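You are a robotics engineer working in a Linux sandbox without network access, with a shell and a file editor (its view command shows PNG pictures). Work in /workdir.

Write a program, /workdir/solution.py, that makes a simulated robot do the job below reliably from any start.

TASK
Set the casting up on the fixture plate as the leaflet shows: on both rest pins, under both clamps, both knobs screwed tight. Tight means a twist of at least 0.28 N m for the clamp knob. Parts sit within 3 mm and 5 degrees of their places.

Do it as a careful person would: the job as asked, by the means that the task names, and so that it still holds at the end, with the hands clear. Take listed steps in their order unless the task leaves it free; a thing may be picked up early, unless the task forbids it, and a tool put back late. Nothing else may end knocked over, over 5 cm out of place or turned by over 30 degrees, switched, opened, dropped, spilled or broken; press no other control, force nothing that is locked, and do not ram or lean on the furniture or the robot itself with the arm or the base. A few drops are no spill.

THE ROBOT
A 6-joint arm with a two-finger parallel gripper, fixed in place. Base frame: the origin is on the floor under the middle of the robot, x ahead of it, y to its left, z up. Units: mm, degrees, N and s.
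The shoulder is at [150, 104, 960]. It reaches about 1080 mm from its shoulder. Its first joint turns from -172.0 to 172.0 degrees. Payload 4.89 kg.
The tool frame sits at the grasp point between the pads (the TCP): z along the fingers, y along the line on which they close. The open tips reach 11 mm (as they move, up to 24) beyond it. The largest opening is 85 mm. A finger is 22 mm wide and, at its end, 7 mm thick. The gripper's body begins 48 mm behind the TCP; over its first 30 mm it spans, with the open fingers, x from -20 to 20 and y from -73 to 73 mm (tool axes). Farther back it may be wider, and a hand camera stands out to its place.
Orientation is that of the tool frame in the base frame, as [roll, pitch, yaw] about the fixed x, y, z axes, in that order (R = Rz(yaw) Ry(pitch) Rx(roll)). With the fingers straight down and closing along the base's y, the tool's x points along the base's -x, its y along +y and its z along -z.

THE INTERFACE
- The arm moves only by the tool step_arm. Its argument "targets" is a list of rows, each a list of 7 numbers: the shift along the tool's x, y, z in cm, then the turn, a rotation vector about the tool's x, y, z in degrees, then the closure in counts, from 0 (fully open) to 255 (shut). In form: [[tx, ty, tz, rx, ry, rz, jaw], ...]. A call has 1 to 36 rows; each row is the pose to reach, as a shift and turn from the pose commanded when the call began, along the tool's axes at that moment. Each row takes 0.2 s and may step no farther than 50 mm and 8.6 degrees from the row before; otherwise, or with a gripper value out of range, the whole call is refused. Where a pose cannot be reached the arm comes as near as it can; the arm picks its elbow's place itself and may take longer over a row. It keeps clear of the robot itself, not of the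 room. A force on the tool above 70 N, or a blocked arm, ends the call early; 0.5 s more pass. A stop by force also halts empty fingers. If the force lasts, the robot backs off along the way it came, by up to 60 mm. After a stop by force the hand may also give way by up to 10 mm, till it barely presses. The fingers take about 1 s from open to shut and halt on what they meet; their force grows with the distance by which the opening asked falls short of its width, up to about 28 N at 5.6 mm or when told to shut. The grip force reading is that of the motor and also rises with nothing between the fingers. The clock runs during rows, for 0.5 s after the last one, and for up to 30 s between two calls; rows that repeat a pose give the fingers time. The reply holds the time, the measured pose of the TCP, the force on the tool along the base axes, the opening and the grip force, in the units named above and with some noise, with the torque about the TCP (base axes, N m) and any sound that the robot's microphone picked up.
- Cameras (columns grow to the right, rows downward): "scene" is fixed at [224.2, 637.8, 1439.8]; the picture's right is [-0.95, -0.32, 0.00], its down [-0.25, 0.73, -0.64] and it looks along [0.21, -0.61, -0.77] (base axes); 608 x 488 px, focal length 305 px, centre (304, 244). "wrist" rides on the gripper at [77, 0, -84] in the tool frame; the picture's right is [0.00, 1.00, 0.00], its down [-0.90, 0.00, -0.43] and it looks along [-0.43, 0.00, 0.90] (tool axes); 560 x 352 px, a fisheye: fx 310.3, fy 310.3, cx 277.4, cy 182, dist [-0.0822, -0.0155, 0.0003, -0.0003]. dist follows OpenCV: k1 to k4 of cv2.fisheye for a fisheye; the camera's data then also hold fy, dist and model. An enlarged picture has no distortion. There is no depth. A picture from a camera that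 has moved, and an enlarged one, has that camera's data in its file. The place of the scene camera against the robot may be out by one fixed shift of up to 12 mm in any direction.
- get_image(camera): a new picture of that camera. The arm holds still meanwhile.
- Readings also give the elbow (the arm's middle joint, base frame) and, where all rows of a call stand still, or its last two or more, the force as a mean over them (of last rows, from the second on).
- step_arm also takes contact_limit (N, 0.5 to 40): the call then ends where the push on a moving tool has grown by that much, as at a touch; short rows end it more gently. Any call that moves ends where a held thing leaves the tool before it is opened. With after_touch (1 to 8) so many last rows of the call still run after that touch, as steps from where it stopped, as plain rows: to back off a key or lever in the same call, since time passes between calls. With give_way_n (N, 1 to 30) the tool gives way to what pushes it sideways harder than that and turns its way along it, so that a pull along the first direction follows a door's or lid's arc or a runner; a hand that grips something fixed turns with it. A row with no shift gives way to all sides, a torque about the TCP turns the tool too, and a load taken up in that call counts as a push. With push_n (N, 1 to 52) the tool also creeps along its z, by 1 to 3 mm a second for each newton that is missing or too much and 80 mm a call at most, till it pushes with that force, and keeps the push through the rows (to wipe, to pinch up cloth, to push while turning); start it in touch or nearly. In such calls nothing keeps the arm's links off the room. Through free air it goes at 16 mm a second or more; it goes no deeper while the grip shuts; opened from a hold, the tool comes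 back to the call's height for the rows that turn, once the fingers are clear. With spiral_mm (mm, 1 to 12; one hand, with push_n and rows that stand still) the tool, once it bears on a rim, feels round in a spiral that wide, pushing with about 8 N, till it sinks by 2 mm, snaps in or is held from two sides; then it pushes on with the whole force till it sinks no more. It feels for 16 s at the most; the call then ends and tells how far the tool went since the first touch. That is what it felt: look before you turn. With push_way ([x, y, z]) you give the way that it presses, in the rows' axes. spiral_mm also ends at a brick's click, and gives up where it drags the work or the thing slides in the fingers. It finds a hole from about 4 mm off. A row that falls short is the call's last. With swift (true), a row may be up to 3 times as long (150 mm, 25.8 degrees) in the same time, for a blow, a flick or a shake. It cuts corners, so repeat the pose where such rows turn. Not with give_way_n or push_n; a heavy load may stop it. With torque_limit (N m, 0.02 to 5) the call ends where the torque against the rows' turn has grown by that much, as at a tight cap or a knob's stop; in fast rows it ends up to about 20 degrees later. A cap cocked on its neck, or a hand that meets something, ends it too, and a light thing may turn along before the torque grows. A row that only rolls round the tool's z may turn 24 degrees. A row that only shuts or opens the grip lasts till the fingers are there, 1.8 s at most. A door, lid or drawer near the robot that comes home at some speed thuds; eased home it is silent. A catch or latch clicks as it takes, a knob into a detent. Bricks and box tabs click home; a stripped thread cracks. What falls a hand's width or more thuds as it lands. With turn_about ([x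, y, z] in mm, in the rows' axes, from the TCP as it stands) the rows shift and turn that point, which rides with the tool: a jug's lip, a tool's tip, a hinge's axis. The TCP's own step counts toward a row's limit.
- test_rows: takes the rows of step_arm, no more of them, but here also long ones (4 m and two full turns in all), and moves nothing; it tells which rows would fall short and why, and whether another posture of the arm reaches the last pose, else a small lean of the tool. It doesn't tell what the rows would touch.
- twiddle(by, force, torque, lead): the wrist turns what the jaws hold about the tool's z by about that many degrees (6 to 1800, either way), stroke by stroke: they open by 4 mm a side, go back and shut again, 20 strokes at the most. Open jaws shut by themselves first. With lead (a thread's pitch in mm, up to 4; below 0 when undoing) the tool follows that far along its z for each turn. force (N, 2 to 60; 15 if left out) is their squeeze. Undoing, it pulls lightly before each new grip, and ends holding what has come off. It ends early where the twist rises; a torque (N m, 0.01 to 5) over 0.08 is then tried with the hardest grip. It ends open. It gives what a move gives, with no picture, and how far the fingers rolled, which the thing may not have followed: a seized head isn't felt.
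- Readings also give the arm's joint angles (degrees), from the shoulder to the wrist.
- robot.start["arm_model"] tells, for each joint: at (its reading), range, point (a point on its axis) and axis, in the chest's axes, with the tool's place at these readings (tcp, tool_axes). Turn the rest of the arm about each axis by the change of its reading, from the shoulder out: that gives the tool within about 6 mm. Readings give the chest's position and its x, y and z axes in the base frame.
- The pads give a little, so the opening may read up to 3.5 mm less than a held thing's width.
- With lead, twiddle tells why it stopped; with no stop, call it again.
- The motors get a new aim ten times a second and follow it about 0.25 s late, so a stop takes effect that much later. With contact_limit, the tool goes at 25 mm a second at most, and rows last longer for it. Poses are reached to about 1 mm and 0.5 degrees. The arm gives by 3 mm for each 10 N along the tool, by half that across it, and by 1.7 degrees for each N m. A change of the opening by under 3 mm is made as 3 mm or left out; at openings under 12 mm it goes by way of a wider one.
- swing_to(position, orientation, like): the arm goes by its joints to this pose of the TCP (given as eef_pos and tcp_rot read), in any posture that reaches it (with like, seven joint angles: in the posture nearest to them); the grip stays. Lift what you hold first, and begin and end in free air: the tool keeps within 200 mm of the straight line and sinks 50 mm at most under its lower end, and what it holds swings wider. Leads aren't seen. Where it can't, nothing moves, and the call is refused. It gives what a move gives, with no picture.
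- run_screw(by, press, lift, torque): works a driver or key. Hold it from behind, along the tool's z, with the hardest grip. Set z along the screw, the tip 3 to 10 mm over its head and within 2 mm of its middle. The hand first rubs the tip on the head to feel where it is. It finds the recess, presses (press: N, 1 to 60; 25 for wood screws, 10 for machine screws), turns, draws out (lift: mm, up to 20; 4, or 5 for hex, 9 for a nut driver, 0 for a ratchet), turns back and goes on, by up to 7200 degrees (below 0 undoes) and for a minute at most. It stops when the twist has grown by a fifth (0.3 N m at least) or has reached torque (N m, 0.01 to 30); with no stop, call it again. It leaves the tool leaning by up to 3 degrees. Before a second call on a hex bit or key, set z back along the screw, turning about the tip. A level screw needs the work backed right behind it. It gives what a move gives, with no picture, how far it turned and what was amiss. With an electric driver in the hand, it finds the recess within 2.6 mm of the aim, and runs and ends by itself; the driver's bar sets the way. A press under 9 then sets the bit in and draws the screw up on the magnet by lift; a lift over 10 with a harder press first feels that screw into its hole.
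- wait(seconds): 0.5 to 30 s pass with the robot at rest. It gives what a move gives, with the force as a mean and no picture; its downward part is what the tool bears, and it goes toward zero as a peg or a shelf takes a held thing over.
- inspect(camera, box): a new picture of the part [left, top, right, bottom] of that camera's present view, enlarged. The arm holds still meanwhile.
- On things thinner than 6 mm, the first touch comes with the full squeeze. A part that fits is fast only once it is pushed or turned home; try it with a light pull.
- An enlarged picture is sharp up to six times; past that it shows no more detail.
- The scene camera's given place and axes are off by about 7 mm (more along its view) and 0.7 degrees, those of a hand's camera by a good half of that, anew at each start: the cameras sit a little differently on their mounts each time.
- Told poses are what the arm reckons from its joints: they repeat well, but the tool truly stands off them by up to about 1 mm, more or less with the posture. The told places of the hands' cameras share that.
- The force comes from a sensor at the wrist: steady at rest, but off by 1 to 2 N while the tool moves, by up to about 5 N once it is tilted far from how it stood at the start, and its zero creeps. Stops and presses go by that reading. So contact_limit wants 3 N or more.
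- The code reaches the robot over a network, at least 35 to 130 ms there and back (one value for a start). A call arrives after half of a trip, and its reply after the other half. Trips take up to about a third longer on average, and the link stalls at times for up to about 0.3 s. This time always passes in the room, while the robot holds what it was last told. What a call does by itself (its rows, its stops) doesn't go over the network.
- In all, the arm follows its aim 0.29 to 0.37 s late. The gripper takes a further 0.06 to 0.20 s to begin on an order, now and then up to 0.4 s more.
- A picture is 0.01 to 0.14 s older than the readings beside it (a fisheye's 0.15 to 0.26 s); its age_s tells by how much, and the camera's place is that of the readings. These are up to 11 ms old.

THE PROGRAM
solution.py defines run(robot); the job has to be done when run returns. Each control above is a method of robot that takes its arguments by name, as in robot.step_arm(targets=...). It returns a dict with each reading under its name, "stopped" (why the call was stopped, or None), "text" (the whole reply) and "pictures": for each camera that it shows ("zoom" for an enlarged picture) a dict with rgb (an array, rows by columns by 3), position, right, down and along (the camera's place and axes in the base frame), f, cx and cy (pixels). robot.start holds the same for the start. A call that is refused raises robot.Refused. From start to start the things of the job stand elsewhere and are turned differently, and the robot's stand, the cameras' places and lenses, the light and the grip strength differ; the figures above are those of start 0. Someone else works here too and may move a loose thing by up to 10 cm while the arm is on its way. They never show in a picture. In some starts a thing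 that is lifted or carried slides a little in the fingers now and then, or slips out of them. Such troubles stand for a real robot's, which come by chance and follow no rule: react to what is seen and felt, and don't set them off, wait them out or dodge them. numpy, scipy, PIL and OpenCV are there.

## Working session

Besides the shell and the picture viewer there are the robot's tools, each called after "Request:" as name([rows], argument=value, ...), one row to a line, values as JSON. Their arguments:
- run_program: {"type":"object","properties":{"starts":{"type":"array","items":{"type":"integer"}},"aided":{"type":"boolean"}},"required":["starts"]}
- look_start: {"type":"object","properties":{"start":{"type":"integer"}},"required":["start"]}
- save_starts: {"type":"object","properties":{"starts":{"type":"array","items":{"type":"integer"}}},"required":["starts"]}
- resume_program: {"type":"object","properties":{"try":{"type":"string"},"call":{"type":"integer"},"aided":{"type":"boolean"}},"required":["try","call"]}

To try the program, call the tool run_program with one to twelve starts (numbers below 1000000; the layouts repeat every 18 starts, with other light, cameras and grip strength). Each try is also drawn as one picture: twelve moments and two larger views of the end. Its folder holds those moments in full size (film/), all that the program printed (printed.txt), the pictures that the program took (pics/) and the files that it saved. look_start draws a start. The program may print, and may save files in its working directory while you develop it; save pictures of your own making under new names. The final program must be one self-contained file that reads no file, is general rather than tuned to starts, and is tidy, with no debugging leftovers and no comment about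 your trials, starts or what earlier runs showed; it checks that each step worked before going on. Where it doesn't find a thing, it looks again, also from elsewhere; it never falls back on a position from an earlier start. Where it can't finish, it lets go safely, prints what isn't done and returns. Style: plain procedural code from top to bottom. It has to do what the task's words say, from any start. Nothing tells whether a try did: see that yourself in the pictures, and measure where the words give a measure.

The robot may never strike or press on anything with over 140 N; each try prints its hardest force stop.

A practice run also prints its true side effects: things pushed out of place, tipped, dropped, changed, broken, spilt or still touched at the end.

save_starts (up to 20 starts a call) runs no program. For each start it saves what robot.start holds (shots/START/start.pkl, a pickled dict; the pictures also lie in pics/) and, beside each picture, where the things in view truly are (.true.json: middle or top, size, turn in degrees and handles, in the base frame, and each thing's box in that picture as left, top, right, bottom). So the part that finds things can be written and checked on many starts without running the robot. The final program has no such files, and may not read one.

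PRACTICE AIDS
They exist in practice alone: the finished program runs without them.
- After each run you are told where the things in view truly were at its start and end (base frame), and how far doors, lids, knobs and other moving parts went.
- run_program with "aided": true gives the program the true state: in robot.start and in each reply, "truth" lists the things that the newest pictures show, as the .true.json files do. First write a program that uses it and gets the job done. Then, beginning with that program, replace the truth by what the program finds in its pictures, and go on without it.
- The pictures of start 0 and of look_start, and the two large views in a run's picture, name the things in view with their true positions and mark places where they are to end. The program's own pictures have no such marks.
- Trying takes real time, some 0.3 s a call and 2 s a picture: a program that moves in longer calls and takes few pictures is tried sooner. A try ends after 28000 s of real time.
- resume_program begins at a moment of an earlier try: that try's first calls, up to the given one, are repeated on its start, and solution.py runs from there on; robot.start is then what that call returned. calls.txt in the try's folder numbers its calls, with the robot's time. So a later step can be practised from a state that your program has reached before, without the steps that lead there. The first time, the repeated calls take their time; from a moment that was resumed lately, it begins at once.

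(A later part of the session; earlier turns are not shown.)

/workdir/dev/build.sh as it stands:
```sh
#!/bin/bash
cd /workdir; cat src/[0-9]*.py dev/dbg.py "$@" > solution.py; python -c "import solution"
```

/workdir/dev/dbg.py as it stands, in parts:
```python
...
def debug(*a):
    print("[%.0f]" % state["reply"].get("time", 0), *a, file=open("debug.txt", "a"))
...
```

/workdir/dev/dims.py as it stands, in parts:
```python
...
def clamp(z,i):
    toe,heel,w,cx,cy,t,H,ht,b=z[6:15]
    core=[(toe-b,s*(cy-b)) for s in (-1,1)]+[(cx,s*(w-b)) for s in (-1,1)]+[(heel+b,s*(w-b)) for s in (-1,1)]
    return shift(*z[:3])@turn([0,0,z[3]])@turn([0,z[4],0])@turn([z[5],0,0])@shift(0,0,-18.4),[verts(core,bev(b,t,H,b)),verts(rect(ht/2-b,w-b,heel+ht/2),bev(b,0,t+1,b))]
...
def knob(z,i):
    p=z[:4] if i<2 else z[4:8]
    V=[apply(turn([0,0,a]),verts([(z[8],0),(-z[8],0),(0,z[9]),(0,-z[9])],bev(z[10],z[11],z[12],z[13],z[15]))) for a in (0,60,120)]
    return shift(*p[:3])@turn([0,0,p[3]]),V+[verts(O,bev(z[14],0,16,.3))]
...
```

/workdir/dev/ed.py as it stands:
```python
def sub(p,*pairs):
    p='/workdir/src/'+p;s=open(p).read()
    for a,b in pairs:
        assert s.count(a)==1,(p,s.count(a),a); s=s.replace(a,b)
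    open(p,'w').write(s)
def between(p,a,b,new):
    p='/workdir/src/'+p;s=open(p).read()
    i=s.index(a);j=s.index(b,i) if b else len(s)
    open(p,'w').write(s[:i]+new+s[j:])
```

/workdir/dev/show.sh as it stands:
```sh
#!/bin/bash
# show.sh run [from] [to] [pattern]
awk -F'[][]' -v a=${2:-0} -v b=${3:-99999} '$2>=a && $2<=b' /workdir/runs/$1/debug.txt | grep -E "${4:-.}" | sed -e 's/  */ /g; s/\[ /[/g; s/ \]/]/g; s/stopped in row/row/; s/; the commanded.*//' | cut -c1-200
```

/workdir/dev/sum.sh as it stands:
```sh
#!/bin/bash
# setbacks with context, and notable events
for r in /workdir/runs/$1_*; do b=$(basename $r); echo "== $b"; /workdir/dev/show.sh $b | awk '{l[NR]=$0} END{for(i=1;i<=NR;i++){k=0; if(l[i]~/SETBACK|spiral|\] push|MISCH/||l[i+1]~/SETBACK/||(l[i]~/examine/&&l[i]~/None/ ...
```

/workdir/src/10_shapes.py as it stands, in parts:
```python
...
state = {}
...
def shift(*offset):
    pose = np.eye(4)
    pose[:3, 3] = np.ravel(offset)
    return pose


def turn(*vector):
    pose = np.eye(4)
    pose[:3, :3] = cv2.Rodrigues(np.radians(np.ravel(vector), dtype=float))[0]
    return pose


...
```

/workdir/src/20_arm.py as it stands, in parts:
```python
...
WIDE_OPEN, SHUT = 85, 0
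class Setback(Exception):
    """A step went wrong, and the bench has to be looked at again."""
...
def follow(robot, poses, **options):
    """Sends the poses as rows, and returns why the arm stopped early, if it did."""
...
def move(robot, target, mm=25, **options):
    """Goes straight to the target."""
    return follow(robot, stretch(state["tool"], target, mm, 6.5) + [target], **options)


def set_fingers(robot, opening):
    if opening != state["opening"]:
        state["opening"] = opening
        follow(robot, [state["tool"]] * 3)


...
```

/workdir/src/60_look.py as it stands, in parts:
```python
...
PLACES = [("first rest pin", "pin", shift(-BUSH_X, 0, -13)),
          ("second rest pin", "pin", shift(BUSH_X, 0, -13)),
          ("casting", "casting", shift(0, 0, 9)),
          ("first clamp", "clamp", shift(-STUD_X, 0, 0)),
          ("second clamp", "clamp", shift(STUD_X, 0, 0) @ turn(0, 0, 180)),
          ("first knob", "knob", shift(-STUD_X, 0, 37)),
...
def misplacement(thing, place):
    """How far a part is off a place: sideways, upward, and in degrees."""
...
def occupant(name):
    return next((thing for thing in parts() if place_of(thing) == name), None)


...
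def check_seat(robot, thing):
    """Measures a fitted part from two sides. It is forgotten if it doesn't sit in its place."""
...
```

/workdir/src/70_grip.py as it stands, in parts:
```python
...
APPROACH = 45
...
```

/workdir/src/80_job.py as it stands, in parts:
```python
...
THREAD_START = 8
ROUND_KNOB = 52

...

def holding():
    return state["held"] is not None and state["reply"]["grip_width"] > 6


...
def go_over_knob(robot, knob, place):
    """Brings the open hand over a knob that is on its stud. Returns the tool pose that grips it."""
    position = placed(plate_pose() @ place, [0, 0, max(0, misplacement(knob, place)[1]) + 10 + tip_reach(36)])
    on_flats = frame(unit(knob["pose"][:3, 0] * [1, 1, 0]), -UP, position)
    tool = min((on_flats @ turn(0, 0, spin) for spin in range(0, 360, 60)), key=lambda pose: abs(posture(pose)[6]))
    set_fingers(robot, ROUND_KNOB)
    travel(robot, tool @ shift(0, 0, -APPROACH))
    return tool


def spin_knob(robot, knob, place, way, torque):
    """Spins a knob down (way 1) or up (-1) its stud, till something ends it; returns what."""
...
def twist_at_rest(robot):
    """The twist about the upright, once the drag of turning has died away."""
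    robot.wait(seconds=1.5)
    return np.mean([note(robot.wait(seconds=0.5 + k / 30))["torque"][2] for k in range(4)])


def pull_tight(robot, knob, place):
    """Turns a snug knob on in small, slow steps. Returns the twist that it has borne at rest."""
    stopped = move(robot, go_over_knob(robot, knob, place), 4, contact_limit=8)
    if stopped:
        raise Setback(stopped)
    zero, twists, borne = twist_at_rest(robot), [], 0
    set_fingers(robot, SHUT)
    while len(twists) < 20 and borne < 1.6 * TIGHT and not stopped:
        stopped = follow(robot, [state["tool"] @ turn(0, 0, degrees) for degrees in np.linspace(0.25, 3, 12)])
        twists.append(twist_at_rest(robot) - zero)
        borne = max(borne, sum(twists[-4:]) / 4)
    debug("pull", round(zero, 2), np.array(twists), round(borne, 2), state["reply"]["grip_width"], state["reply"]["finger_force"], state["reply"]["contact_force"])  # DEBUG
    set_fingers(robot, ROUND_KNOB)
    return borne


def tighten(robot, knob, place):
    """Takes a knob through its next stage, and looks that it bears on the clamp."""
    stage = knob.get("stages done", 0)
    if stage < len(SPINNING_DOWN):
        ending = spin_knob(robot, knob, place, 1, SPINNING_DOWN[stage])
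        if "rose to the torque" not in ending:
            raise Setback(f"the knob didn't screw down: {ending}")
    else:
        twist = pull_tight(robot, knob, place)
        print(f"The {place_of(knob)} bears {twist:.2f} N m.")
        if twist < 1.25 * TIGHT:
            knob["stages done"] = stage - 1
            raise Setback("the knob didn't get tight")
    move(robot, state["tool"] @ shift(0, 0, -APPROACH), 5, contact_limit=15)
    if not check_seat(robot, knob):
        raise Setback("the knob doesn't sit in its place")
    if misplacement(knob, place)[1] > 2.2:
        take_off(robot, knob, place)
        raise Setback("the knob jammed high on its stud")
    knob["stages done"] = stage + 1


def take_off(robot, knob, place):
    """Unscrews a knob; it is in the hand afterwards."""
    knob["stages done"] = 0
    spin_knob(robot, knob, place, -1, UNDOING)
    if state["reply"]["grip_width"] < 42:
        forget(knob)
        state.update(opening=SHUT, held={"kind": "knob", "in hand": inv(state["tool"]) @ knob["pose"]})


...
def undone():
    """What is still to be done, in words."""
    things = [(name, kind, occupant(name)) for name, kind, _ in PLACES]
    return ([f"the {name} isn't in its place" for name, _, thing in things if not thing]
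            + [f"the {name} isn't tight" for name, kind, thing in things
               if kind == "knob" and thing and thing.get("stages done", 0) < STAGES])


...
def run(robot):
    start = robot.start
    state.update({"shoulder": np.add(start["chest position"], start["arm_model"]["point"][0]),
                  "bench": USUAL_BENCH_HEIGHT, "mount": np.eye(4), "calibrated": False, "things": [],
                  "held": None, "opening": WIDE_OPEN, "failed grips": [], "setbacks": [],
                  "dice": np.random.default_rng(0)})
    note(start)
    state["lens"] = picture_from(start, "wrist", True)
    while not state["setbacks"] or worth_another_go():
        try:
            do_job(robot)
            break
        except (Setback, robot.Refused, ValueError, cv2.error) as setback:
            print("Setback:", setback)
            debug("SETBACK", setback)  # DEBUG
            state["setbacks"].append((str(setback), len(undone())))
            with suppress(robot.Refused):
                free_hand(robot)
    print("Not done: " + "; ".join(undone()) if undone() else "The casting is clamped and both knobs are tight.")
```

```bash
cd /workdir; for r in runs/027_*; do echo $r; dev/show.sh $(basename $r) 0 9999 "pull|heard"; grep PROOF $r/debug.txt | sed -n '1p;5p;9p'; done
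```

```text
runs/027_start37
[1109] pull -0.0 [0.15 0.19 0.19 0.28 0.27 0.27 0.26 0.26 0.26 0.25 0.24 0.2 0.18 0.17 0.13 0.13 0.11 0. 0.11 0.12] 0.27 39.2 22.0 [-2.7, -2.0, -0.1]
[1421] pull 0.01 [0.28 0.23 0.3 0.38 0.32 0.27 0.22 0.15 0.17 0.05 0.06 -0.01 0.05 0.01 0.16 0.15 0.03 -0.01 -0.06 -0.1] 0.32 38.5 21.8 [-3.6, 1.3, 0.1]
[1722] pull -0.0 [0.41 0.42 0.29 0.31 0.2 0.3 0.29 0.21 0.22 0.23 0.22 0.05 0.02 0.07 0.12 0.08 0.02 -0.02 -0.15 -0.08] 0.36 38.1 21.9 [0.6, -2.5, 0.2]
[1945] pull 0.01 [0.2 0.08 0.25 0.28 0.24 0.28 0.34 0.33 0.27 0.29 0.26 0.29 0.35 0.29 0.2 0.18 0.16 0.11 0.1 0.03] 0.31 39.2 21.3 [-3.8, -1.7, 0.4]
[2263] pull 0.0 [0.27 0.34 0.36 0.33 0.31 0.22 0.15 0.22 0.2 0.15 0.02 0.07 0.03 -0. 0.08 0.1 0.02 0. -0.03 -0.11] 0.34 38.5 21.9 [-0.8, -2.4, -2.0]
[2573] pull 0.02 [0.33 0.37 0.36 0.3 0.19 0.24 0.13 0.18 0.19 0.12 0.06 0.09 0.11 0.11 0.06 0.06 -0.01 -0.09 -0.07 -0.12] 0.34 37.4 21.9 [-0.5, -2.9, -1.4]
[2880] pull 0.02 [0.25 0.45 0.32 0.29 0.11 0.13 0.19 0.17 0.18 0.08 0.11 0.1 -0.04 0.18 -0.14 0.04 0.05 -0.11 -0.25 -0.23] 0.33 37.1 21.8 [-4.5, 1.0, -3.1]
runs/027_start40
[1164] pull -0.0 [0.04 0.14 0.12 0.23 0.26 0.02 0.44 0.41 0.34 0.44 0.4 0.35 0.45 0.45 0.51 0.58] 0.49 36.5 45.0 [-1.4, 5.6, -0.2]
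[1345] pull 0.02 [-0.04 0.12 0.4 0.2 0.17 0.32 0.27 0.31 0.29 0.3 0.39 0.45 0.45 0.49 0.47] 0.47 36.5 44.7 [0.0, 0.5, -1.2]
[1645] PROOF first knob 0.50/2 0.44/5 0.42/9 0.65/12 0.66/16 0.59/19 0.54/21 0.45/23 0.42/25 0.36/26 0.31/27 0.16/27 0.00/27 0.01/27 0.10/27 0.09/27
[1703] PROOF the jaws are shut, and hold nothing None 29.0
[1713] PROOF the jaws are shut, and hold nothing None 29.0
runs/027_start41
[1135] pull -0.0 [0.21 0.08 0.33 0.17 0.31 0.29 0.32 0.39 0.41 0.21 0.39 0.28 0.16 0.23 0.26 0.24 0.15 0.08 0.03 -0.03] 0.35 39.2 23.2 [-3.3, -0.5, 0.3]
[1374] pull -0.02 [0.17 0.27 0.29 0.12 0.36 0.3 0.37 0.24 0.38 0.35 0.3 0.37 0.22 0.33 0.26 0.32 0.11 0.28 0.11 0.08] 0.35 39.2 22.9 [0.1, 0.0, 0.4]
[1694] pull -0.01 [0.25 0.44 0.47 0.32 0.21 0.32 0.23 0.23 0.22 0.14 0.07 0.1 -0.03 0.16 0.13 0.12 0.07 0.02 -0.01 -0.03] 0.37 38.5 23.2 [0.2, -6.6, -2.2]
[2002] PROOF first knob 0.28/2 0.37/4 0.30/6 0.29/8 0.25/9 0.23/10 0.12/11 0.12/12 -0.01/12 0.01/13 0.01/13 0.09/13 -0.03/13 -0.06/13 -0.12/13 -0.19/13
[2160] PROOF it turns too hard, or the strokes slip, at about 0.75 N m None 16.0
[2294] PROOF None None 19.0
runs/027_start47
[1240] pull -0.01 [0.02 -0.08 0.19 0.22 0.23 0.35 0.29 0.35 0.19 0.38 0.25 0.45 0.41 0.48 0.48] 0.46 36.5 44.4 [3.7, -0.2, 0.1]
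[1407] pull 0.0 [0.05 0.26 0.08 0.15 0.28 0.13 0.21 0.36 0.42 0.22 0.58 0.56 0.45] 0.46 36.5 45.2 [-0.7, -2.2, -0.6]
[1715] PROOF first knob 0.34/3 0.42/7 0.66/10 0.60/14 0.39/18 0.65/21 0.59/25 0.64/28 0.51/30 0.48/32 0.36/33 0.30/34 0.24/35 0.05/35 0.09/35 0.07/35
[1844] PROOF it turns too hard, or the strokes slip, at about 1.59 N m None 43.0
[2030] PROOF it turns too hard, or the strokes slip, at about 2.06 N m None 55.0
runs/027_start48
[1079] pull 0.02 [0.12 0.17 0.2 0.2 0.26 0.27 0.27 0.3 0.27 0.26 0.26 0.26 0.22 0.23 0.2 0.18 0.14 0.12 0.13 0.03] 0.28 39.2 21.5 [0.2, 4.8, 0.4]
[1385] pull 0.02 [0.27 0.33 0.37 0.27 0.28 0.24 0.19 0.16 0.17 0.14 0.12 0.12 0. 0.03 0.01 0.25 0.12 0.03 -0.04 -0.1] 0.31 38.8 21.9 [0.6, -0.1, -1.1]
[1696] pull 0.02 [0.26 0.37 0.36 0.27 0.19 0.21 0.2 0.27 0.08 0.04 0.16 -0. 0.1 0.09 0.09 0.09 -0.04 -0.07 -0.13 -0.16] 0.32 38.0 22.3 [0.4, 5.6, -1.3]
[2010] pull 0.02 [0.29 0.37 0.3 0.35 0.33 0.2 0.14 0.18 0.1 0.02 -0. 0.08 0.17 0.1 0. -0.05 -0.08 -0.07 -0.14 -0.19] 0.34 36.8 21.5 [-0.8, 5.3, 0.0]
[2310] pull 0.02 [0.29 0.33 0.34 0.28 0.25 0.2 0.19 0.08 0.05 0.1 0.04 0.08 0.14 0.07 0.06 0.02 -0.04 -0.09 -0.1 -0.24] 0.31 37.2 21.7 [0.5, -3.1, -3.3]
[2564] PROOF first knob -0.12/359 0.34/0 0.35/1 0.25/1 0.23/2 0.20/2 0.16/2 0.06/2 0.09/2 0.10/2 0.10/2 0.05/2 0.03/2 -0.12/2 -0.15/2 -0.20/2
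[2701] PROOF it turns too hard, or the strokes slip, at about 0.94 N m None 3.0
[2847] PROOF it turns too hard, or the strokes slip, at about 0.85 N m None 3.0
runs/027_start52
[1452] pull 0.0 [0.06 0.07 0.32 0.06 0.32 0.25 0.23 0.45 0.31 0.32 0.48 0.34 0.51 0.44 0.47 0.4] 0.45 37.3 34.8 [0.2, -0.1, -0.6]
[1636] pull 0.01 [-0.02 0.22 0.07 -0.03 -0.02 0.3 0.11 0.34 0.39 0.31 0.35 0.42 0.4 0.5 0.55] 0.47 36.8 34.5 [0.8, 4.6, 0.0]
[1927] PROOF first knob 0.42/2 0.23/5 0.46/8 0.29/10 0.56/12 0.23/13 0.23/15 0.35/15 0.19/16 -0.01/16 0.18/16 0.14/16 0.09/16 0.01/16 -0.15/16 -0.34/15
[2074] PROOF None None 25.0
[2151] PROOF the jaws are shut, and hold nothing None 28.0
```

```bash
cd /workdir; for s in 37 48 41 47; do echo "== $s"; dev/show.sh 027_start$s 560 9999 "twiddle 0.42|pull|seat knob" | awk '/seat/{n=split($0,a,"[][]"); printf "%s %s yaws [%s] own%s\n",$1,$4,a[n-1],a[n]} /twiddle/{print $1,$2,$3,$4,$10,$11,$12,$13,$16,$17} /pull/{print $1,$2,$(NF-5)}' | tr '\n' '|' | sed 's/, -\?[0-9]*\.[0-9]//g'; echo; done
```

```text
== 37
[630] first yaws [10, -159] own 10|[816] second yaws [10, 42] own 42|[841] twiddle 0.42 4.0 -16.42] the twist at rose to|[855] first yaws [-8, 42] own 52|[881] twiddle 0.42 7.0 -13.1] the twist at rose to|[895] second yaws [-8, 28] own 28|[1109] pull 0.27|[1163] first yaws [-37, 29] own 23|[1172] second yaws [-37, 29] own 28|[1193] twiddle 0.42 0.0 -0.76] the twist at rose to|[1207] first yaws [-37, 29] own 23|[1421] pull 0.32|[1468] first yaws [-50, 29] own 11|[1475] second yaws [-50, 29] own 29|[1496] twiddle 0.42 0.0 -1.25] the twist at rose to|[1508] first yaws [-50, 29] own 10|[1722] pull 0.36|[1736] first yaws [-59, 29] own 0|[1945] pull 0.31|[1997] first yaws [-59, -8] own 1|[2007] second yaws [-59, -8] own 52|[2032] twiddle 0.42 0.0 -0.75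] the twist at rose to|[2046] second yaws [-59, -8] own 52|[2263] pull 0.34|[2315] first yaws [-59, -20] own 1|[2323] second yaws [-59, -20] own 40|[2345] twiddle 0.42 0.0 -0.61] the twist at rose to|[2358] second yaws [-59, -20] own 40|[2573] pull 0.34|[2629] first yaws [-58, -27] own 2|[2635] second yaws [-58, -27] own 32|[2656] twiddle 0.42 0.0 -0.3] the twist at rose to|[2668] second yaws [-58, -27] own 33|[2880] pull 0.33|
== 48
[617] first yaws [-26, 165] own 34|[795] second yaws [-26, 4] own 5|[817] twiddle 0.42 0.0 -10.76] the twist at rose to|[830] first yaws [-37, 4] own 23|[855] twiddle 0.42 7.0 -10.72] the twist at rose to|[868] second yaws [-37, -6] own 54|[1079] pull 0.28|[1129] first yaws [-71, -6] own 50|[1138] second yaws [-71, -6] own 55|[1159] twiddle 0.42 0.0 -1.66] the twist at rose to|[1171] first yaws [-71, -6] own 49|[1385] pull 0.31|[1432] first yaws [-86, -6] own 34|[1444] second yaws [-86, -6] own 55|[1470] twiddle 0.42 0.0 -1.46] the twist at rose to|[1484] first yaws [-86, -6] own 34|[1696] pull 0.32|[1748] first yaws [-95, -5] own 25|[1760] second yaws [-95, -5] own 55|[1785] twiddle 0.42 0.0 -0.54] the twist at rose to|[1798] first yaws [-95, -5] own 25|[2010] pull 0.34|[2055] first yaws [-99, -5] own 21|[2064] second yaws [-99, -5] own 56|[2086] twiddle 0.42 0.0 -0.7] the twist at rose to|[2098] first yaws [-99, -5] own 21|[2310] pull 0.31|
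== 41
[653] first yaws [36, 73] own 36|[836] second yaws [36, -88] own 33|[862] twiddle 0.42 7.0 -13.79] the twist at rose to|[875] first yaws [22, -88] own 22|[898] twiddle 0.42 7.0 -10.82] the twist at rose to|[914] second yaws [22, -99] own 21|[1135] pull 0.35|[1152] first yaws [-12, -99] own 49|[1374] pull 0.35|[1426] first yaws [-12, -136] own 49|[1435] second yaws [-12, -136] own 45|[1457] twiddle 0.42 0.0 -1.42] the twist at rose to|[1472] second yaws [-12, -136] own 44|[1694] pull 0.37|[1714] second yaws [-11, -149] own 32|
== 47
[593] first yaws [-3, -49] own 57|[640] second yaws [-3, -123] own 57|[818] first yaws [-161, -123] own 19|[998] second yaws [-161, 74] own 13|[1020] twiddle 0.42 7.0 -15.94] the twist at rose to|[1033] first yaws [-178, 74] own 3|[1057] twiddle 0.42 7.0 -15.61] the twist at rose to|[1069] second yaws [-178, 56] own 56|[1240] pull 0.46|[1256] first yaws [141, 57] own 20|[1407] pull 0.46|[1422] second yaws [141, 19] own 19|
```

```bash
cd /workdir/dev; cat > e.py <<'E'
from ed import *
between('80_job.py','ROUND_KNOB = 52','\n\ndef holding','''
# Openings of the fingers: clear of a knob, and riding up its lobes as they slip round it.
CLEAR_OF_KNOB, SLIPPING = 52, 38.3

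# Twists in N m. The knobs are tightened in stages, by turns, so that neither tips the casting.
# They are spun down to each of two twists, and then pulled tight, with a second grip if need be.
SPINNING_DOWN, UNDOING = (0.12, 0.42), 1.5
TIGHT, WELL_TIGHT = 0.28, 0.47
STAGES = len(SPINNING_DOWN) + 2
''')
between('80_job.py','def pull_tight(','def take_off','''def pull_tight(robot, knob, place):
    """Turns a snug knob on in small, slow steps, till it is well tight or the fingers slip round it.

    Returns the greatest twist that it has borne at rest.
    """
    stopped = move(robot, go_over_knob(robot, knob, place), 4, contact_limit=8)
    if stopped:
        raise Setback(stopped)
    zero, twists, borne = twist_at_rest(robot), [], 0
    set_fingers(robot, SHUT)
    for step in range(24):
        stopped = follow(robot, [state["tool"] @ turn(0, 0, degrees) for degrees in np.linspace(0.25, 3, 12)])
        twists.append(twist_at_rest(robot) - zero)
        borne = max(borne, sum(twists[-4:]) / 4)
        if stopped or borne >= WELL_TIGHT or (step > 4 and state["reply"]["grip_width"] > SLIPPING):
            break
    debug("pull", round(zero, 2), np.array(twists), round(borne, 2), state["reply"]["grip_width"], state["reply"]["finger_force"], state["reply"]["contact_force"])  # DEBUG
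    set_fingers(robot, CLEAR_OF_KNOB)
    return borne


def tighten(robot, knob, place):
    """Takes a knob through its next stage, and looks that it bears on the clamp."""
    stage, twist = knob.get("stages done", 0), knob.get("twist", 0)
    if stage < len(SPINNING_DOWN):
        ending = spin_knob(robot, knob, place, 1, SPINNING_DOWN[stage])
        if "rose to the torque" not in ending:
            raise Setback(f"the knob didn't screw down: {ending}")
    else:
        twist = max(twist, pull_tight(robot, knob, place))
    move(robot, state["tool"] @ shift(0, 0, -APPROACH), 5, contact_limit=15)
    if not check_seat(robot, knob):
        raise Setback("the knob doesn't sit in its place")
    if misplacement(knob, place)[1] > 2.2:
        take_off(robot, knob, place)
        raise Setback("the knob jammed high on its stud")
    if stage == STAGES - 1 and twist < TIGHT:
        knob["stages done"] = 1
        raise Setback("the knob didn't get tight")
    knob.update({"stages done": STAGES if twist >= WELL_TIGHT else stage + 1, "twist": twist})


''')
sub('80_job.py',('set_fingers(robot, ROUND_KNOB)','set_fingers(robot, CLEAR_OF_KNOB)'),
('    knob["stages done"] = 0\n','    knob.update({"stages done": 0, "twist": 0})\n'),
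('''    print("Not done: " + "; ".join(undone()) if undone() else "The casting is clamped and both knobs are tight.")''',
'''    if undone():
        print("Not done:", "; ".join(undone()))
    else:
        twists = " and ".join(f"{occupant(name)['twist']:.2f}" for name, _, _ in PLACES[-2:])
        print(f"The casting is clamped; its knobs bear at least {twists} N m.")'''))
E
python e.py; sed -i 's/> 4200/> 6000/' dbg.py; ./build.sh; cat > turns.py <<'E'
import sys,glob,re
for r in sorted(glob.glob('/workdir/runs/%s_*'%sys.argv[1])):
    K={'first':[], 'second':[]}; last=None; f=''
    for l in open(r+'/debug.txt'):
        if '] twiddle' in l: last='t'+l.split()[2]
        elif '] pull' in l:
            m=re.search(r'\] ([-\d.]+) ([\d.]+) ([\d.]+) \[[^\[]*$',l); last='p'+m.group(1); f=m.group(3)
        elif '] seat knob' in l and last and l.split()[3] in K:
            K[l.split()[3]].append((last,int(l.split()[-1]))); last=None
    out=[]
    for k,v in K.items():
        tot=0; s=[]
        for (a,x),(b,y) in zip(v,v[1:]):
            tot+=(x-y+3)%60-3; s.append('%s:%d'%(b,tot))
        out.append(' '.join(s))
    print(r.split('start')[1],'grip',f,' | '.join(out))
E
python turns.py 027
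```

```text
37 grip 21.8 t0.42:18 p0.27:47 t0.42:47 p0.32:59 t0.42:60 p0.36:70 p0.31:69 p0.34:69 p0.34:68 | t0.42:14 t0.42:50 t0.42:62 t0.42:69
40 grip 44.7 t0.42:11 p0.49:56 | t0.42:19 p0.47:62
41 grip 23.2 t0.42:14 p0.35:47 p0.35:47 | t0.42:12 t0.42:49 p0.37:61
47 grip 45.2 t0.42:16 p0.46:59 | t0.42:17 p0.46:54
48 grip 21.7 t0.42:11 p0.28:44 t0.42:45 p0.31:60 t0.42:60 p0.32:69 t0.42:69 p0.34:73 t0.42:73 | t0.42:11
52 grip 34.5 t0.42:20 p0.45:63 | t0.42:11 p0.47:52
```

Request:
run_program(starts=[37,48,41,113,126,127,128,129,130,131,132,133])

```text
start 37: the program ran to its end; ended at 1925 s after 786 calls; force stops 0; side effects: none; picture: runs/028_start37/film.png
truly, at the start (base frame, mm): bearing casting middle [49.0, 771.0, 746.0], turned 4.0 degrees; rest pin middle [-65.0, 588.0, 748.0], turned -163.0 degrees; heel clamp middle [358.0, 805.0, 739.0], turned -158.0 degrees; rest pin middle [97.0, 717.0, 748.0], turned 106.0 degrees; heel clamp middle [463.0, 531.0, 739.0], turned 128.0 degrees; clamp knob middle [149.0, 565.0, 744.0], turned -89.0 degrees; clamp knob middle [216.0, 797.0, 744.0], turned -62.0 degrees
truly, at the end (base frame, mm): bearing casting middle [107.0, 651.0, 775.0], turned 11.0 degrees; heel clamp middle [30.0, 636.0, 769.0], turned -170.0 degrees; rest pin middle [145.0, 658.0, 755.0], turned 12.0 degrees; heel clamp middle [185.0, 664.0, 769.0], turned 10.0 degrees; clamp knob middle [34.0, 637.0, 801.0], turned -41.0 degrees; clamp knob middle [181.0, 664.0, 801.0], turned -10.0 degrees; leaflet middle [10.0, 920.0, 863.0], turned 13.0 degrees
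Setback: the part in the hand doesn't look as it should
Setback: stopped in row 5: the held thing left the tool; the commanded pose is now the measured one
Setback: stopped in row 11: the held thing left the tool; the commanded pose is now the measured one
The casting is clamped; its knobs bear at least 0.32 and 0.31 N m.

start 48: the program ran to its end; ended at 1391 s after 555 calls; force stops 0; side effects: none; picture: runs/028_start48/film.png
truly, at the start (base frame, mm): bearing casting middle [445.0, 695.0, 758.0], turned 171.0 degrees; rest pin middle [474.0, 443.0, 760.0], turned -172.0 degrees; heel clamp middle [413.0, 458.0, 751.0], turned 119.0 degrees; rest pin middle [689.0, 648.0, 760.0], turned -113.0 degrees; heel clamp middle [547.0, 239.0, 751.0], turned 119.0 degrees; clamp knob middle [703.0, 495.0, 756.0], turned -164.0 degrees; clamp knob middle [868.0, 307.0, 756.0], turned -114.0 degrees
truly, at the end (base frame, mm): bearing casting middle [556.0, 541.0, 787.0], turned -86.0 degrees; heel clamp middle [563.0, 464.0, 781.0], turned -86.0 degrees; rest pin middle [560.0, 504.0, 767.0], turned -83.0 degrees; heel clamp middle [550.0, 620.0, 781.0], turned 94.0 degrees; clamp knob middle [551.0, 617.0, 813.0], turned -74.0 degrees; clamp knob middle [562.0, 467.0, 813.0], turned -46.0 degrees; leaflet middle [866.0, 596.0, 875.0], turned -90.0 degrees
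The casting is clamped; its knobs bear at least 0.30 and 0.32 N m.

start 41: the program ran to its end; ended at 1520 s after 596 calls; force stops 0; side effects: none; picture: runs/028_start41/film.png
truly, at the start (base frame, mm): bearing casting middle [-11.0, 544.0, 759.0], turned -88.0 degrees; rest pin middle [-23.0, 679.0, 761.0], turned 138.0 degrees; heel clamp middle [500.0, 607.0, 752.0], turned 57.0 degrees; rest pin middle [290.0, 477.0, 761.0], turned -1.0 degrees; heel clamp middle [512.0, 709.0, 752.0], turned 56.0 degrees; clamp knob middle [408.0, 459.0, 757.0], turned 167.0 degrees; clamp knob middle [288.0, 533.0, 757.0], turned -77.0 degrees
truly, at the end (base frame, mm): bearing casting middle [248.0, 636.0, 788.0], turned -176.0 degrees; heel clamp middle [170.0, 631.0, 782.0], turned -177.0 degrees; heel clamp middle [326.0, 641.0, 782.0], turned 3.0 degrees; clamp knob middle [323.0, 640.0, 814.0], turned -143.0 degrees; clamp knob middle [173.0, 631.0, 814.0], turned -16.0 degrees; leaflet middle [337.0, 921.0, 876.0], turned 19.0 degrees
The casting is clamped; its knobs bear at least 0.31 and 0.34 N m.

start 113: the program ran to its end; ended at 1490 s after 619 calls; force stops 0; side effects: none; picture: runs/028_start113/film.png
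truly, at the start (base frame, mm): bearing casting middle [-11.0, 544.0, 760.0], turned -88.0 degrees; rest pin middle [-23.0, 679.0, 762.0], turned 138.0 degrees; heel clamp middle [500.0, 607.0, 753.0], turned 57.0 degrees; rest pin middle [290.0, 477.0, 762.0], turned -1.0 degrees; heel clamp middle [512.0, 709.0, 753.0], turned 56.0 degrees; clamp knob middle [408.0, 459.0, 759.0], turned 167.0 degrees; clamp knob middle [288.0, 533.0, 759.0], turned -77.0 degrees
truly, at the end (base frame, mm): bearing casting middle [248.0, 636.0, 789.0], turned -176.0 degrees; heel clamp middle [170.0, 631.0, 784.0], turned -177.0 degrees; heel clamp middle [326.0, 641.0, 784.0], turned 4.0 degrees; clamp knob middle [323.0, 640.0, 816.0], turned -159.0 degrees; clamp knob middle [173.0, 631.0, 816.0], turned -24.0 degrees; leaflet middle [337.0, 921.0, 878.0], turned 19.0 degrees
The casting is clamped; its knobs bear at least 0.33 and 0.35 N m.

start 126: the program ran to its end; ended at 1353 s after 520 calls; force stops 0; side effects: none; picture: runs/028_start126/film.png
truly, at the start (base frame, mm): bearing casting middle [321.0, 446.0, 757.0], turned 50.0 degrees; rest pin middle [413.0, 518.0, 759.0], turned 55.0 degrees; heel clamp middle [651.0, 62.0, 750.0], turned 101.0 degrees; rest pin middle [390.0, 438.0, 759.0], turned 42.0 degrees; heel clamp middle [719.0, 374.0, 750.0], turned -140.0 degrees; clamp knob middle [904.0, 224.0, 755.0], turned -121.0 degrees; clamp knob middle [749.0, 126.0, 755.0], turned -95.0 degrees
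truly, at the end (base frame, mm): bearing casting middle [597.0, 315.0, 786.0], turned -42.0 degrees; rest pin middle [625.0, 290.0, 766.0], turned -2.0 degrees; heel clamp middle [539.0, 368.0, 780.0], turned 138.0 degrees; heel clamp middle [655.0, 263.0, 780.0], turned -42.0 degrees; clamp knob middle [653.0, 265.0, 812.0], turned -77.0 degrees; clamp knob middle [541.0, 366.0, 812.0], turned 14.0 degrees; leaflet middle [778.0, 533.0, 875.0], turned -41.0 degrees
The casting is clamped; its knobs bear at least 0.48 and 0.48 N m.

start 127: the program ran to its end; ended at 1463 s after 617 calls; force stops 0; side effects: none; picture: runs/028_start127/film.png
truly, at the start (base frame, mm): bearing casting middle [49.0, 771.0, 747.0], turned 4.0 degrees; rest pin middle [-65.0, 588.0, 749.0], turned -163.0 degrees; heel clamp middle [358.0, 805.0, 739.0], turned -158.0 degrees; rest pin middle [97.0, 717.0, 749.0], turned 106.0 degrees; heel clamp middle [463.0, 531.0, 739.0], turned 128.0 degrees; clamp knob middle [149.0, 565.0, 745.0], turned -89.0 degrees; clamp knob middle [216.0, 797.0, 745.0], turned -62.0 degrees
truly, at the end (base frame, mm): bearing casting middle [108.0, 650.0, 776.0], turned 10.0 degrees; heel clamp middle [30.0, 637.0, 770.0], turned -170.0 degrees; rest pin middle [145.0, 658.0, 756.0], turned 33.0 degrees; heel clamp middle [185.0, 665.0, 770.0], turned 10.0 degrees; clamp knob middle [34.0, 637.0, 802.0], turned -49.0 degrees; clamp knob middle [181.0, 664.0, 802.0], turned -20.0 degrees; leaflet middle [10.0, 920.0, 864.0], turned 13.0 degrees
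The casting is clamped; its knobs bear at least 0.36 and 0.41 N m.

start 128: the program ran to its end; ended at 1403 s after 545 calls; force stops 0; side effects: none; picture: runs/028_start128/film.png
truly, at the start (base frame, mm): bearing casting middle [457.0, 628.0, 760.0], turned -149.0 degrees; rest pin middle [478.0, 328.0, 762.0], turned 161.0 degrees; heel clamp middle [743.0, 30.0, 753.0], turned 68.0 degrees; rest pin middle [602.0, 436.0, 762.0], turned 163.0 degrees; heel clamp middle [774.0, 321.0, 753.0], turned 3.0 degrees; clamp knob middle [660.0, 117.0, 759.0], turned 1.0 degrees; clamp knob middle [921.0, 112.0, 759.0], turned 169.0 degrees
truly, at the end (base frame, mm): bearing casting middle [658.0, 289.0, 789.0], turned 132.0 degrees; heel clamp middle [605.0, 347.0, 784.0], turned 132.0 degrees; rest pin middle [684.0, 261.0, 769.0], turned -170.0 degrees; heel clamp middle [710.0, 231.0, 784.0], turned -49.0 degrees; clamp knob middle [608.0, 345.0, 816.0], turned 55.0 degrees; clamp knob middle [709.0, 233.0, 816.0], turned -133.0 degrees; leaflet middle [876.0, 482.0, 878.0], turned -51.0 degrees
The casting is clamped; its knobs bear at least 0.50 and 0.48 N m.

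start 129: the program ran to its end; ended at 1382 s after 572 calls; force stops 0; side effects: none; picture: runs/028_start129/film.png
truly, at the start (base frame, mm): bearing casting middle [60.0, 608.0, 755.0], turned -128.0 degrees; rest pin middle [131.0, 869.0, 757.0], turned -116.0 degrees; heel clamp middle [395.0, 354.0, 748.0], turned 60.0 degrees; rest pin middle [451.0, 674.0, 757.0], turned -101.0 degrees; heel clamp middle [480.0, 455.0, 748.0], turned -84.0 degrees; clamp knob middle [143.0, 584.0, 754.0], turned -90.0 degrees; clamp knob middle [328.0, 709.0, 754.0], turned -141.0 degrees
truly, at the end (base frame, mm): bearing casting middle [323.0, 577.0, 784.0], turned 169.0 degrees; rest pin middle [360.0, 570.0, 764.0], turned 115.0 degrees; heel clamp middle [400.0, 562.0, 779.0], turned -12.0 degrees; heel clamp middle [246.0, 592.0, 779.0], turned 169.0 degrees; clamp knob middle [249.0, 591.0, 811.0], turned -82.0 degrees; clamp knob middle [397.0, 563.0, 811.0], turned -102.0 degrees; leaflet middle [394.0, 869.0, 873.0], turned -19.0 degrees
The casting is clamped; its knobs bear at least 0.48 and 0.48 N m.

start 130: the program ran to its end; ended at 1559 s after 634 calls; force stops 0; side effects: none; picture: runs/028_start130/film.png
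truly, at the start (base frame, mm): bearing casting middle [294.0, 765.0, 760.0], turned 124.0 degrees; rest pin middle [327.0, 500.0, 762.0], turned -51.0 degrees; heel clamp middle [794.0, 457.0, 753.0], turned -105.0 degrees; rest pin middle [585.0, 475.0, 757.0], turned -17.0 degrees; heel clamp middle [684.0, 363.0, 764.0], turned 3.0 degrees; clamp knob middle [627.0, 444.0, 759.0], turned -1.0 degrees; clamp knob middle [519.0, 526.0, 759.0], turned -119.0 degrees
truly, at the end (base frame, mm): bearing casting middle [480.0, 434.0, 789.0], turned -42.0 degrees; heel clamp middle [538.0, 382.0, 784.0], turned -42.0 degrees; rest pin middle [508.0, 409.0, 769.0], turned -100.0 degrees; heel clamp middle [422.0, 486.0, 784.0], turned 138.0 degrees; clamp knob middle [424.0, 484.0, 816.0], turned 84.0 degrees; clamp knob middle [536.0, 384.0, 816.0], turned -95.0 degrees; leaflet middle [619.0, 662.0, 878.0], turned -42.0 degrees
The casting is clamped; its knobs bear at least 0.36 and 0.32 N m.

start 131: the program ran to its end; ended at 1299 s after 498 calls; force stops 0; side effects: none; picture: runs/028_start131/film.png
truly, at the start (base frame, mm): bearing casting middle [-11.0, 544.0, 753.0], turned -88.0 degrees; rest pin middle [-23.0, 679.0, 756.0], turned 138.0 degrees; heel clamp middle [500.0, 607.0, 746.0], turned 57.0 degrees; rest pin middle [290.0, 477.0, 755.0], turned -1.0 degrees; heel clamp middle [512.0, 709.0, 746.0], turned 56.0 degrees; clamp knob middle [408.0, 459.0, 752.0], turned 167.0 degrees; clamp knob middle [288.0, 533.0, 752.0], turned -77.0 degrees
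truly, at the end (base frame, mm): bearing casting middle [248.0, 636.0, 782.0], turned -176.0 degrees; heel clamp middle [170.0, 632.0, 777.0], turned -177.0 degrees; heel clamp middle [326.0, 640.0, 777.0], turned 2.0 degrees; clamp knob middle [323.0, 640.0, 809.0], turned -144.0 degrees; clamp knob middle [173.0, 631.0, 809.0], turned -25.0 degrees; leaflet middle [337.0, 921.0, 871.0], turned 19.0 degrees
The casting is clamped; its knobs bear at least 0.48 and 0.51 N m.

start 132: the program ran to its end; ended at 1594 s after 666 calls; force stops 0; side effects: none; picture: runs/028_start132/film.png
truly, at the start (base frame, mm): bearing casting middle [420.0, 580.0, 750.0], turned 98.0 degrees; rest pin middle [522.0, 604.0, 752.0], turned -151.0 degrees; heel clamp middle [633.0, 398.0, 752.0], turned 84.0 degrees; rest pin middle [498.0, 389.0, 752.0], turned -1.0 degrees; heel clamp middle [851.0, 36.0, 743.0], turned 46.0 degrees; clamp knob middle [874.0, 226.0, 749.0], turned 148.0 degrees; clamp knob middle [813.0, 91.0, 749.0], turned 141.0 degrees
truly, at the end (base frame, mm): bearing casting middle [631.0, 280.0, 779.0], turned -44.0 degrees; heel clamp middle [687.0, 226.0, 774.0], turned -45.0 degrees; heel clamp middle [575.0, 335.0, 774.0], turned 135.0 degrees; clamp knob middle [684.0, 228.0, 806.0], turned 159.0 degrees; clamp knob middle [577.0, 333.0, 806.0], turned 159.0 degrees; leaflet middle [831.0, 516.0, 868.0], turned -44.0 degrees
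The casting is clamped; its knobs bear at least 0.34 and 0.39 N m.

start 133: the program ran to its end; ended at 1670 s after 696 calls; force stops 0; side effects: none; picture: runs/028_start133/film.png
truly, at the start (base frame, mm): bearing casting middle [39.0, 635.0, 762.0], turned -177.0 degrees; heel clamp middle [557.0, 481.0, 755.0], turned -2.0 degrees; rest pin middle [107.0, 485.0, 764.0], turned 23.0 degrees; heel clamp middle [574.0, 622.0, 766.0], turned -26.0 degrees; clamp knob middle [262.0, 728.0, 761.0], turned 50.0 degrees; clamp knob middle [387.0, 741.0, 761.0], turned -91.0 degrees
truly, at the end (base frame, mm): bearing casting middle [342.0, 634.0, 791.0], turned -179.0 degrees; rest pin middle [381.0, 635.0, 771.0], turned 7.0 degrees; heel clamp middle [264.0, 634.0, 786.0], turned -179.0 degrees; heel clamp middle [421.0, 635.0, 786.0], turned 1.0 degrees; clamp knob middle [418.0, 635.0, 818.0], turned -164.0 degrees; clamp knob middle [268.0, 633.0, 818.0], turned -87.0 degrees; leaflet middle [263.0, 941.0, 880.0], turned -6.0 degrees
Setback: stopped in row 7: the held thing left the tool; the commanded pose is now the measured one
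The casting is clamped; its knobs bear at least 0.41 and 0.36 N m.
```

```bash
cd /workdir; n=$(ls runs | tail -1 | cut -c1-3); python dev/turns.py $n; dev/sum.sh $n | cut -c1-150
```

```text
113 grip 24.9 t0.42:17 p0.33:49 p0.33:60 | t0.42:16 p0.35:51 p0.33:60
126 grip 38.6 t0.42:14 p0.48:63 | t0.42:18 p0.48:64
127 grip 26.6 t0.42:12 p0.33:52 p0.36:60 | t0.42:20 p0.35:53 p0.41:62
128 grip 36.9 t0.42:24 p0.46:67 p0.5:73 | t0.42:15 p0.48:56
129 grip 33.7 t0.42:16 p0.46:61 p0.48:68 | t0.42:16 p0.48:63
130 grip 24.9 t0.42:11 p0.36:44 p0.28:53 | t0.42:19 p0.29:44 p0.32:53
131 grip 38.9 t0.42:10 p0.48:60 | t0.42:13 p0.51:54
132 grip 28.9 t0.42:18 p0.34:58 p0.34:67 | t0.42:12 p0.36:55 p0.39:65
133 grip 26.5 t0.42:16 p0.35:48 p0.41:58 | t0.42:23 p0.36:54 p0.36:63
37 grip 22.2 t0.42:14 p0.28:41 p0.32:49 | t0.42:10 p0.31:40 p0.3:51
41 grip 22.8 t0.42:18 p0.31:43 p0.29:51 | t0.42:11 p0.3:44 p0.34:55
48 grip 21.6 t0.42:15 p0.28:42 p0.3:49 | t0.42:20 p0.32:46 p0.3:52
== 028_start113
[306] seat clamp first clamp 0.9 [0.25 0.54 0.24] tilt 0.2 [] 4
[443] seat knob second knob 0.82 [0.49 7.24 0.38] tilt 0.4 [] 13
[621] seat knob first knob 0.97 [0.09 0.05 0.37] tilt 0.4 [] 36
[808] seat knob second knob 0.75 [0.55 0.1 0.16] tilt 0.2 [] 22
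[846] seat knob first knob 0.97 [0.18 0.11 0.57] tilt 0.6 [] 19
[883] seat knob second knob 0.99 [0.56 0.16 0.41] tilt 0.4 [] 6
[1064] seat knob first knob 0.96 [0.22 0.32 0.19] tilt 0.2 [] 47
[1256] seat knob second knob 0.96 [0.6 0.08 0.4] tilt 0.4 [] 31
[1482] seat clamp first clamp 0.91 [0.21 0.45 0.31] tilt 0.3 [] 4
[1490] seat clamp second clamp 0.92 [0.06 0.35 0.32] tilt 0.3 [] 4
== 028_start126
[253] in hand casting [1.01 -0.06 3.04 0.01 8.8 -0.02] 0.36 0.9 tilt 0.5 tilt 9.3
[320] seat clamp first clamp 0.97 [0.37 -0.24 0.24] tilt 0.2 [] 18
[363] seat clamp second clamp 0.93 [0.37 -0.39 0.58] tilt 0.3 [] 19
[412] seat knob first knob 0.99 [0.31 7.12 0.48] tilt 0.5 [] 57
[462] seat knob second knob 0.98 [0.24 7.15 0.34] tilt 0.3 [] 29
[648] seat knob first knob 0.89 [0.43 -0.38 0.65] tilt 0.6 [] 16
[825] seat knob second knob 0.96 [0.09 -0.28 0.06] tilt 0.1 [] 47
[899] seat knob second knob 1.0 [0.33 0.04 0.63] tilt 0.6 [] 29
[1114] seat knob first knob 0.96 [0.34 -0.03 0.41] tilt 0.4 [] 13
[1340] seat clamp first clamp 0.9 [0.36 -0.56 0.39] tilt 0.4 [] 18
[1352] seat clamp second clamp 0.73 [1.01 -0.83 1.24] tilt 0.5 [] 19
== 028_start127
[380] seat knob first knob 0.96 [0.18 6.31 0.59] tilt 0.6 [] 50
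[790] seat knob second knob 0.97 [0.38 0.05 0.19] tilt 0.2 [] 41
[825] seat knob first knob 0.99 [0.32 -0.25 0.46] tilt 0.5 [] 59
[862] seat knob second knob 0.99 [0.4 -0.13 0.31] tilt 0.3 [] 21
[1061] seat knob first knob 0.99 [0.27 -0.4 0.46] tilt 0.5 [] 19
[1239] seat knob second knob 0.96 [0.24 0.17 0.61] tilt 0.6 [] 48
[1341] seat knob first knob 0.94 [0.51 -0.05 0.61] tilt 0.6 [] 11
[1443] seat knob second knob 0.98 [0.45 -0.18 0.55] tilt 0.5 [] 39
== 028_start128
[202] in hand pin [-1.42 0.13 1.63 0.01 -1.54 -0.] 0.79 0.85 tilt 0.0 tilt 1.5
[316] seat clamp first clamp 0.98 [1.11 -0.21 0.43] tilt 0.4 [] 12
[403] seat knob first knob 1.0 [0.37 6.94 0.47] tilt 0.5 [] 52
[452] seat knob second knob 0.99 [0.29 6.79 0.12] tilt 0.1 [] 22
[640] seat knob first knob 0.96 [0.26 0.19 0.14] tilt 0.1 [] 7
[819] seat knob second knob 0.95 [0.31 0.15 0.57] tilt 0.6 [] 43
[1110] seat knob first knob 0.97 [0.35 -0.01 0.63] tilt 0.6 [] 0
[1371] seat knob first knob 0.95 [0.43 -0.1 0.54] tilt 0.5 [] 54
[1390] seat clamp first clamp 0.89 [0.49 0.03 0.42] tilt 0.4 [] 12
[1403] seat clamp second clamp 0.64 [1.09 -0.73 0.99] tilt 1.0 [] 12
== 028_start129
[302] seat clamp first clamp 1.0 [0.08 -0.46 0.11] tilt 0.1 [] 49
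[338] seat clamp second clamp 0.99 [0.19 0.12 0.45] tilt 0.5 [] 49
[430] seat knob second knob 0.98 [0.22 6.62 0.22] tilt 0.2 [] 59
[602] seat knob first knob 0.98 [0.57 0.7 0.21] tilt 0.2 [] 46
[778] seat knob second knob 0.96 [0.25 0.46 0.55] tilt 0.5 [] 21
[814] seat knob first knob 0.95 [0.08 0.12 0.5] tilt 0.5 [] 30
[853] seat knob second knob 0.97 [0.38 -0.05 0.49] tilt 0.5 [] 5
[1275] seat knob second knob 0.95 [0.38 0.22 0.39] tilt 0.4 [] 18
[1374] seat clamp first clamp 0.93 [1.08 -0.34 0.41] tilt 0.1 [] 49
[1382] seat clamp second clamp 0.94 [1.16 0.24 1.27] tilt 0.6 [] 48
== 028_start130
[426] in hand clamp [0.43 0.26 -1.67 -0.01 0.14 0.1] 0.92 1.0 tilt 23.5 tilt 23.3
[506] seat knob first knob 0.94 [0.53 6.31 0.33] tilt 0.3 [] 57
[551] seat knob second knob 0.97 [0.56 6.88 0.14] tilt 0.1 [] 58
[733] seat knob first knob 0.94 [0.46 -0.45 0.29] tilt 0.3 [] 17
[1004] seat knob second knob 0.95 [0.79 0.35 0.55] tilt 0.6 [] 59
[1180] seat knob first knob 0.94 [0.46 -0.36 0.26] tilt 0.3 [] 33
[1536] seat knob second knob 0.98 [0.71 -0.16 0.41] tilt 0.4 [] 25
[1552] seat clamp first clamp 0.86 [1.21 -0.97 0.64] tilt 0.6 [] 17
[1558] seat clamp second clamp 0.94 [0.55 -0.66 0.38] tilt 0.3 [] 18
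== 028_start131
[295] in hand clamp [-0.46 0.39 -1.66 0.04 0.04 -0.12] 0.72 0.93 tilt 23.3 tilt 23.3
[340] in hand clamp [-0.35 0.59 -1.51 0.07 -0.09 -0.16] 0.76 0.94 tilt 23.6 tilt 23.7
[351] push [1.19 -0.88 0.26 -0.39 -0. -0.28] [-0.5, -0.4, 1.8] 
[454] seat knob second knob 0.93 [0.6 7.59 0.42] tilt 0.4 [] 13
[815] seat knob second knob 0.91 [0.52 0.88 0.52] tilt 0.5 [] 31
[1299] seat clamp second clamp 0.75 [0.49 1.05 0.87] tilt 0.6 [] 3
== 028_start132
[133] examine pin [-95. 58. 1.] None
[141] examine pin [-95. 58. 1.] None
[440] seat knob first knob 0.96 [0.16 6.9 0.53] tilt 0.5 [] 26
[488] seat knob second knob 0.95 [0.26 7.25 0.63] tilt 0.6 [] 25
[664] seat knob first knob 0.96 [0.17 -0.05 0.6] tilt 0.6 [] 47
[875] seat knob first knob 0.96 [0.24 -0.19 0.22] tilt 0.2 [] 29
[1124] seat knob first knob 0.96 [0.3 -0.04 0.53] tilt 0.5 [] 49
[1458] seat knob first knob 0.95 [0.18 -0.3 0.24] tilt 0.2 [] 40
[1582] seat clamp first clamp 0.89 [1.1 -0.47 0.54] tilt 0.4 [] 15
[1594] seat clamp second clamp 0.76 [0.67 -0.56 0.34] tilt 0.3 [] 16
== 028_start133
[198] MISCH odd {'row 7': 'the held thing left the tool
[198] SETBACK row 7: the held thing left the tool
[297] examine pin [102. 28. 17.] None
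[310] examine pin [102. 28. 17.] None
[325] examine pin [75. 20. 48.] None
[335] examine pin [75. 20. 48.] None
[468] in hand casting [-0.25 -0.12 4.39 -0.05 -17.35 0.19] 0.22 0.97 tilt 0.3 tilt 17.1
[508] in hand clamp [1.93 -0.14 5.33 -0.01 3.59 0.17] 0.35 0.97 tilt 0.2 tilt 3.4
[565] seat clamp second clamp 0.98 [0.34 -0.03 0.3] tilt 0.3 [] 1
[634] in hand knob [-0.21 -0.04 5.5 -0. -0.03 -0.01] 0.08 0.94 tilt 0.2 tilt 0.2
[660] seat knob second knob 0.93 [0.3 7.11 0.54] tilt 0.5 [] 11
[1021] seat knob second knob 0.95 [0.44 0.44 0.4] tilt 0.4 [] 19
[1094] seat knob second knob 0.94 [0.3 0.2 0.48] tilt 0.5 [] 56
[1660] seat clamp first clamp 0.89 [0.69 -0.56 0.46] tilt 0.3 [] 0
[1670] seat clamp second clamp 0.85 [0.43 -0.04 0.49] tilt 0.5 [] 0
== 028_start37
[237] in hand casting [10.41 -0.05 4.85 -0.01 29.17 -0.01] 0.15 0.69 tilt 1.1 tilt 30.3
[241] in hand casting [3.96 -0.1 -12.58 -0.15 30.45 0.24] 0.27 0.5 tilt 0.2 tilt 30.5
[241] SETBACK the part in the hand doesn't look as it should
[378] MISCH odd {'row 5': 'the held thing left the tool
[378] SETBACK row 5: the held thing left the tool
[568] seat clamp first clamp 0.98 [0.7 -0.15 0.64] tilt 0.6 [] 10
[586] MISCH odd {'row 11': 'the held thing left the tool
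[586] SETBACK row 11: the held thing left the tool
[662] examine pin [263. -141. -3.] None
[670] examine pin [263. -141. -3.] None
[684] examine pin [-29. 33. 17.] None
[698] examine pin [-29. 33. 17.] None
[741] in hand clamp [1. -0.09 3.95 -0.11 1.83 0.2] 0.05 0.96 tilt 5.0 tilt 5.5
[823] in hand knob [-0.2 0.21 2.81 0. -0.06 0.01] 0.52 1.0 tilt 0.2 tilt 0.2
[869] in hand knob [0.43 0.44 2.16 0.02 0.04 -0.05] 0.33 0.86 tilt 0.3 tilt 0.3
[894] seat knob second knob 0.97 [0.2 6.85 0.27] tilt 0.3 [] 21
[1262] seat knob second knob 0.96 [0.07 0.5 0.62] tilt 0.6 [] 41
[1298] seat knob first knob 0.96 [0.08 0.62 0.54] tilt 0.5 [] 54
[1506] seat knob first knob 0.93 [0.27 -0.3 0.46] tilt 0.5 [] 27
[1678] seat knob second knob 0.99 [0.12 0.37 0.6] tilt 0.6 [] 1
[1781] seat knob first knob 0.95 [0.08 0.02 0.59] tilt 0.6 [] 19
[1894] seat knob second knob 0.94 [0.39 0.3 0.32] tilt 0.3 [] 50
[1913] seat clamp first clamp 0.85 [0.72 0.48 0.3] tilt 0.3 [] 10
[1925] seat clamp second clamp 0.98 [0.71 0.15 0.76] tilt 0.4 [] 10
== 028_start41
[330] seat clamp first clamp 0.95 [0.39 -0.31 0.45] tilt 0.4 [] 3
[424] seat knob first knob 0.97 [0.25 6.86 0.31] tilt 0.3 [] 15
[474] seat knob second knob 0.96 [0.52 6.96 0.48] tilt 0.5 [] 14
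[654] seat knob first knob 0.99 [0.06 0.16 0.41] tilt 0.4 [] 36
[875] seat knob first knob 0.9 [0.2 -0.14 0.62] tilt 0.6 [] 18
[918] seat knob second knob 0.99 [0.65 -0.08 0.49] tilt 0.5 [] 21
[1376] seat knob first knob 0.92 [0.12 0.04 0.23] tilt 0.2 [] 45
[1496] seat knob second knob 0.97 [0.57 -0.01 0.55] tilt 0.5 [] 37
[1512] seat clamp first clamp 0.86 [0.79 0.24 0.54] tilt 0.5 [] 4
[1519] seat clamp second clamp 0.97 [0.41 -0.17 0.56] tilt 0.5 [] 3
== 028_start48
[299] seat clamp first clamp 0.88 [0.17 -0.28 0.29] tilt 0.1 [] 34
[339] seat clamp second clamp 1.0 [0.15 0.26 0.31] tilt 0.3 [] 34
[434] seat knob second knob 0.95 [0.42 6.82 0.41] tilt 0.4 [] 44
[833] seat knob first knob 0.96 [0.17 0.4 0.31] tilt 0.3 [] 20
[870] seat knob second knob 0.97 [0.16 0.57 0.07] tilt 0.1 [] 47
[1029] seat knob first knob 0.98 [0.19 0.46 0.43] tilt 0.4 [] 53
[1385] seat clamp first clamp 0.89 [0.65 -0.03 0.41] tilt 0.3 [] 34
[1391] seat clamp second clamp 0.9 [0.85 0.19 0.82] tilt 0.3 [] 34
```

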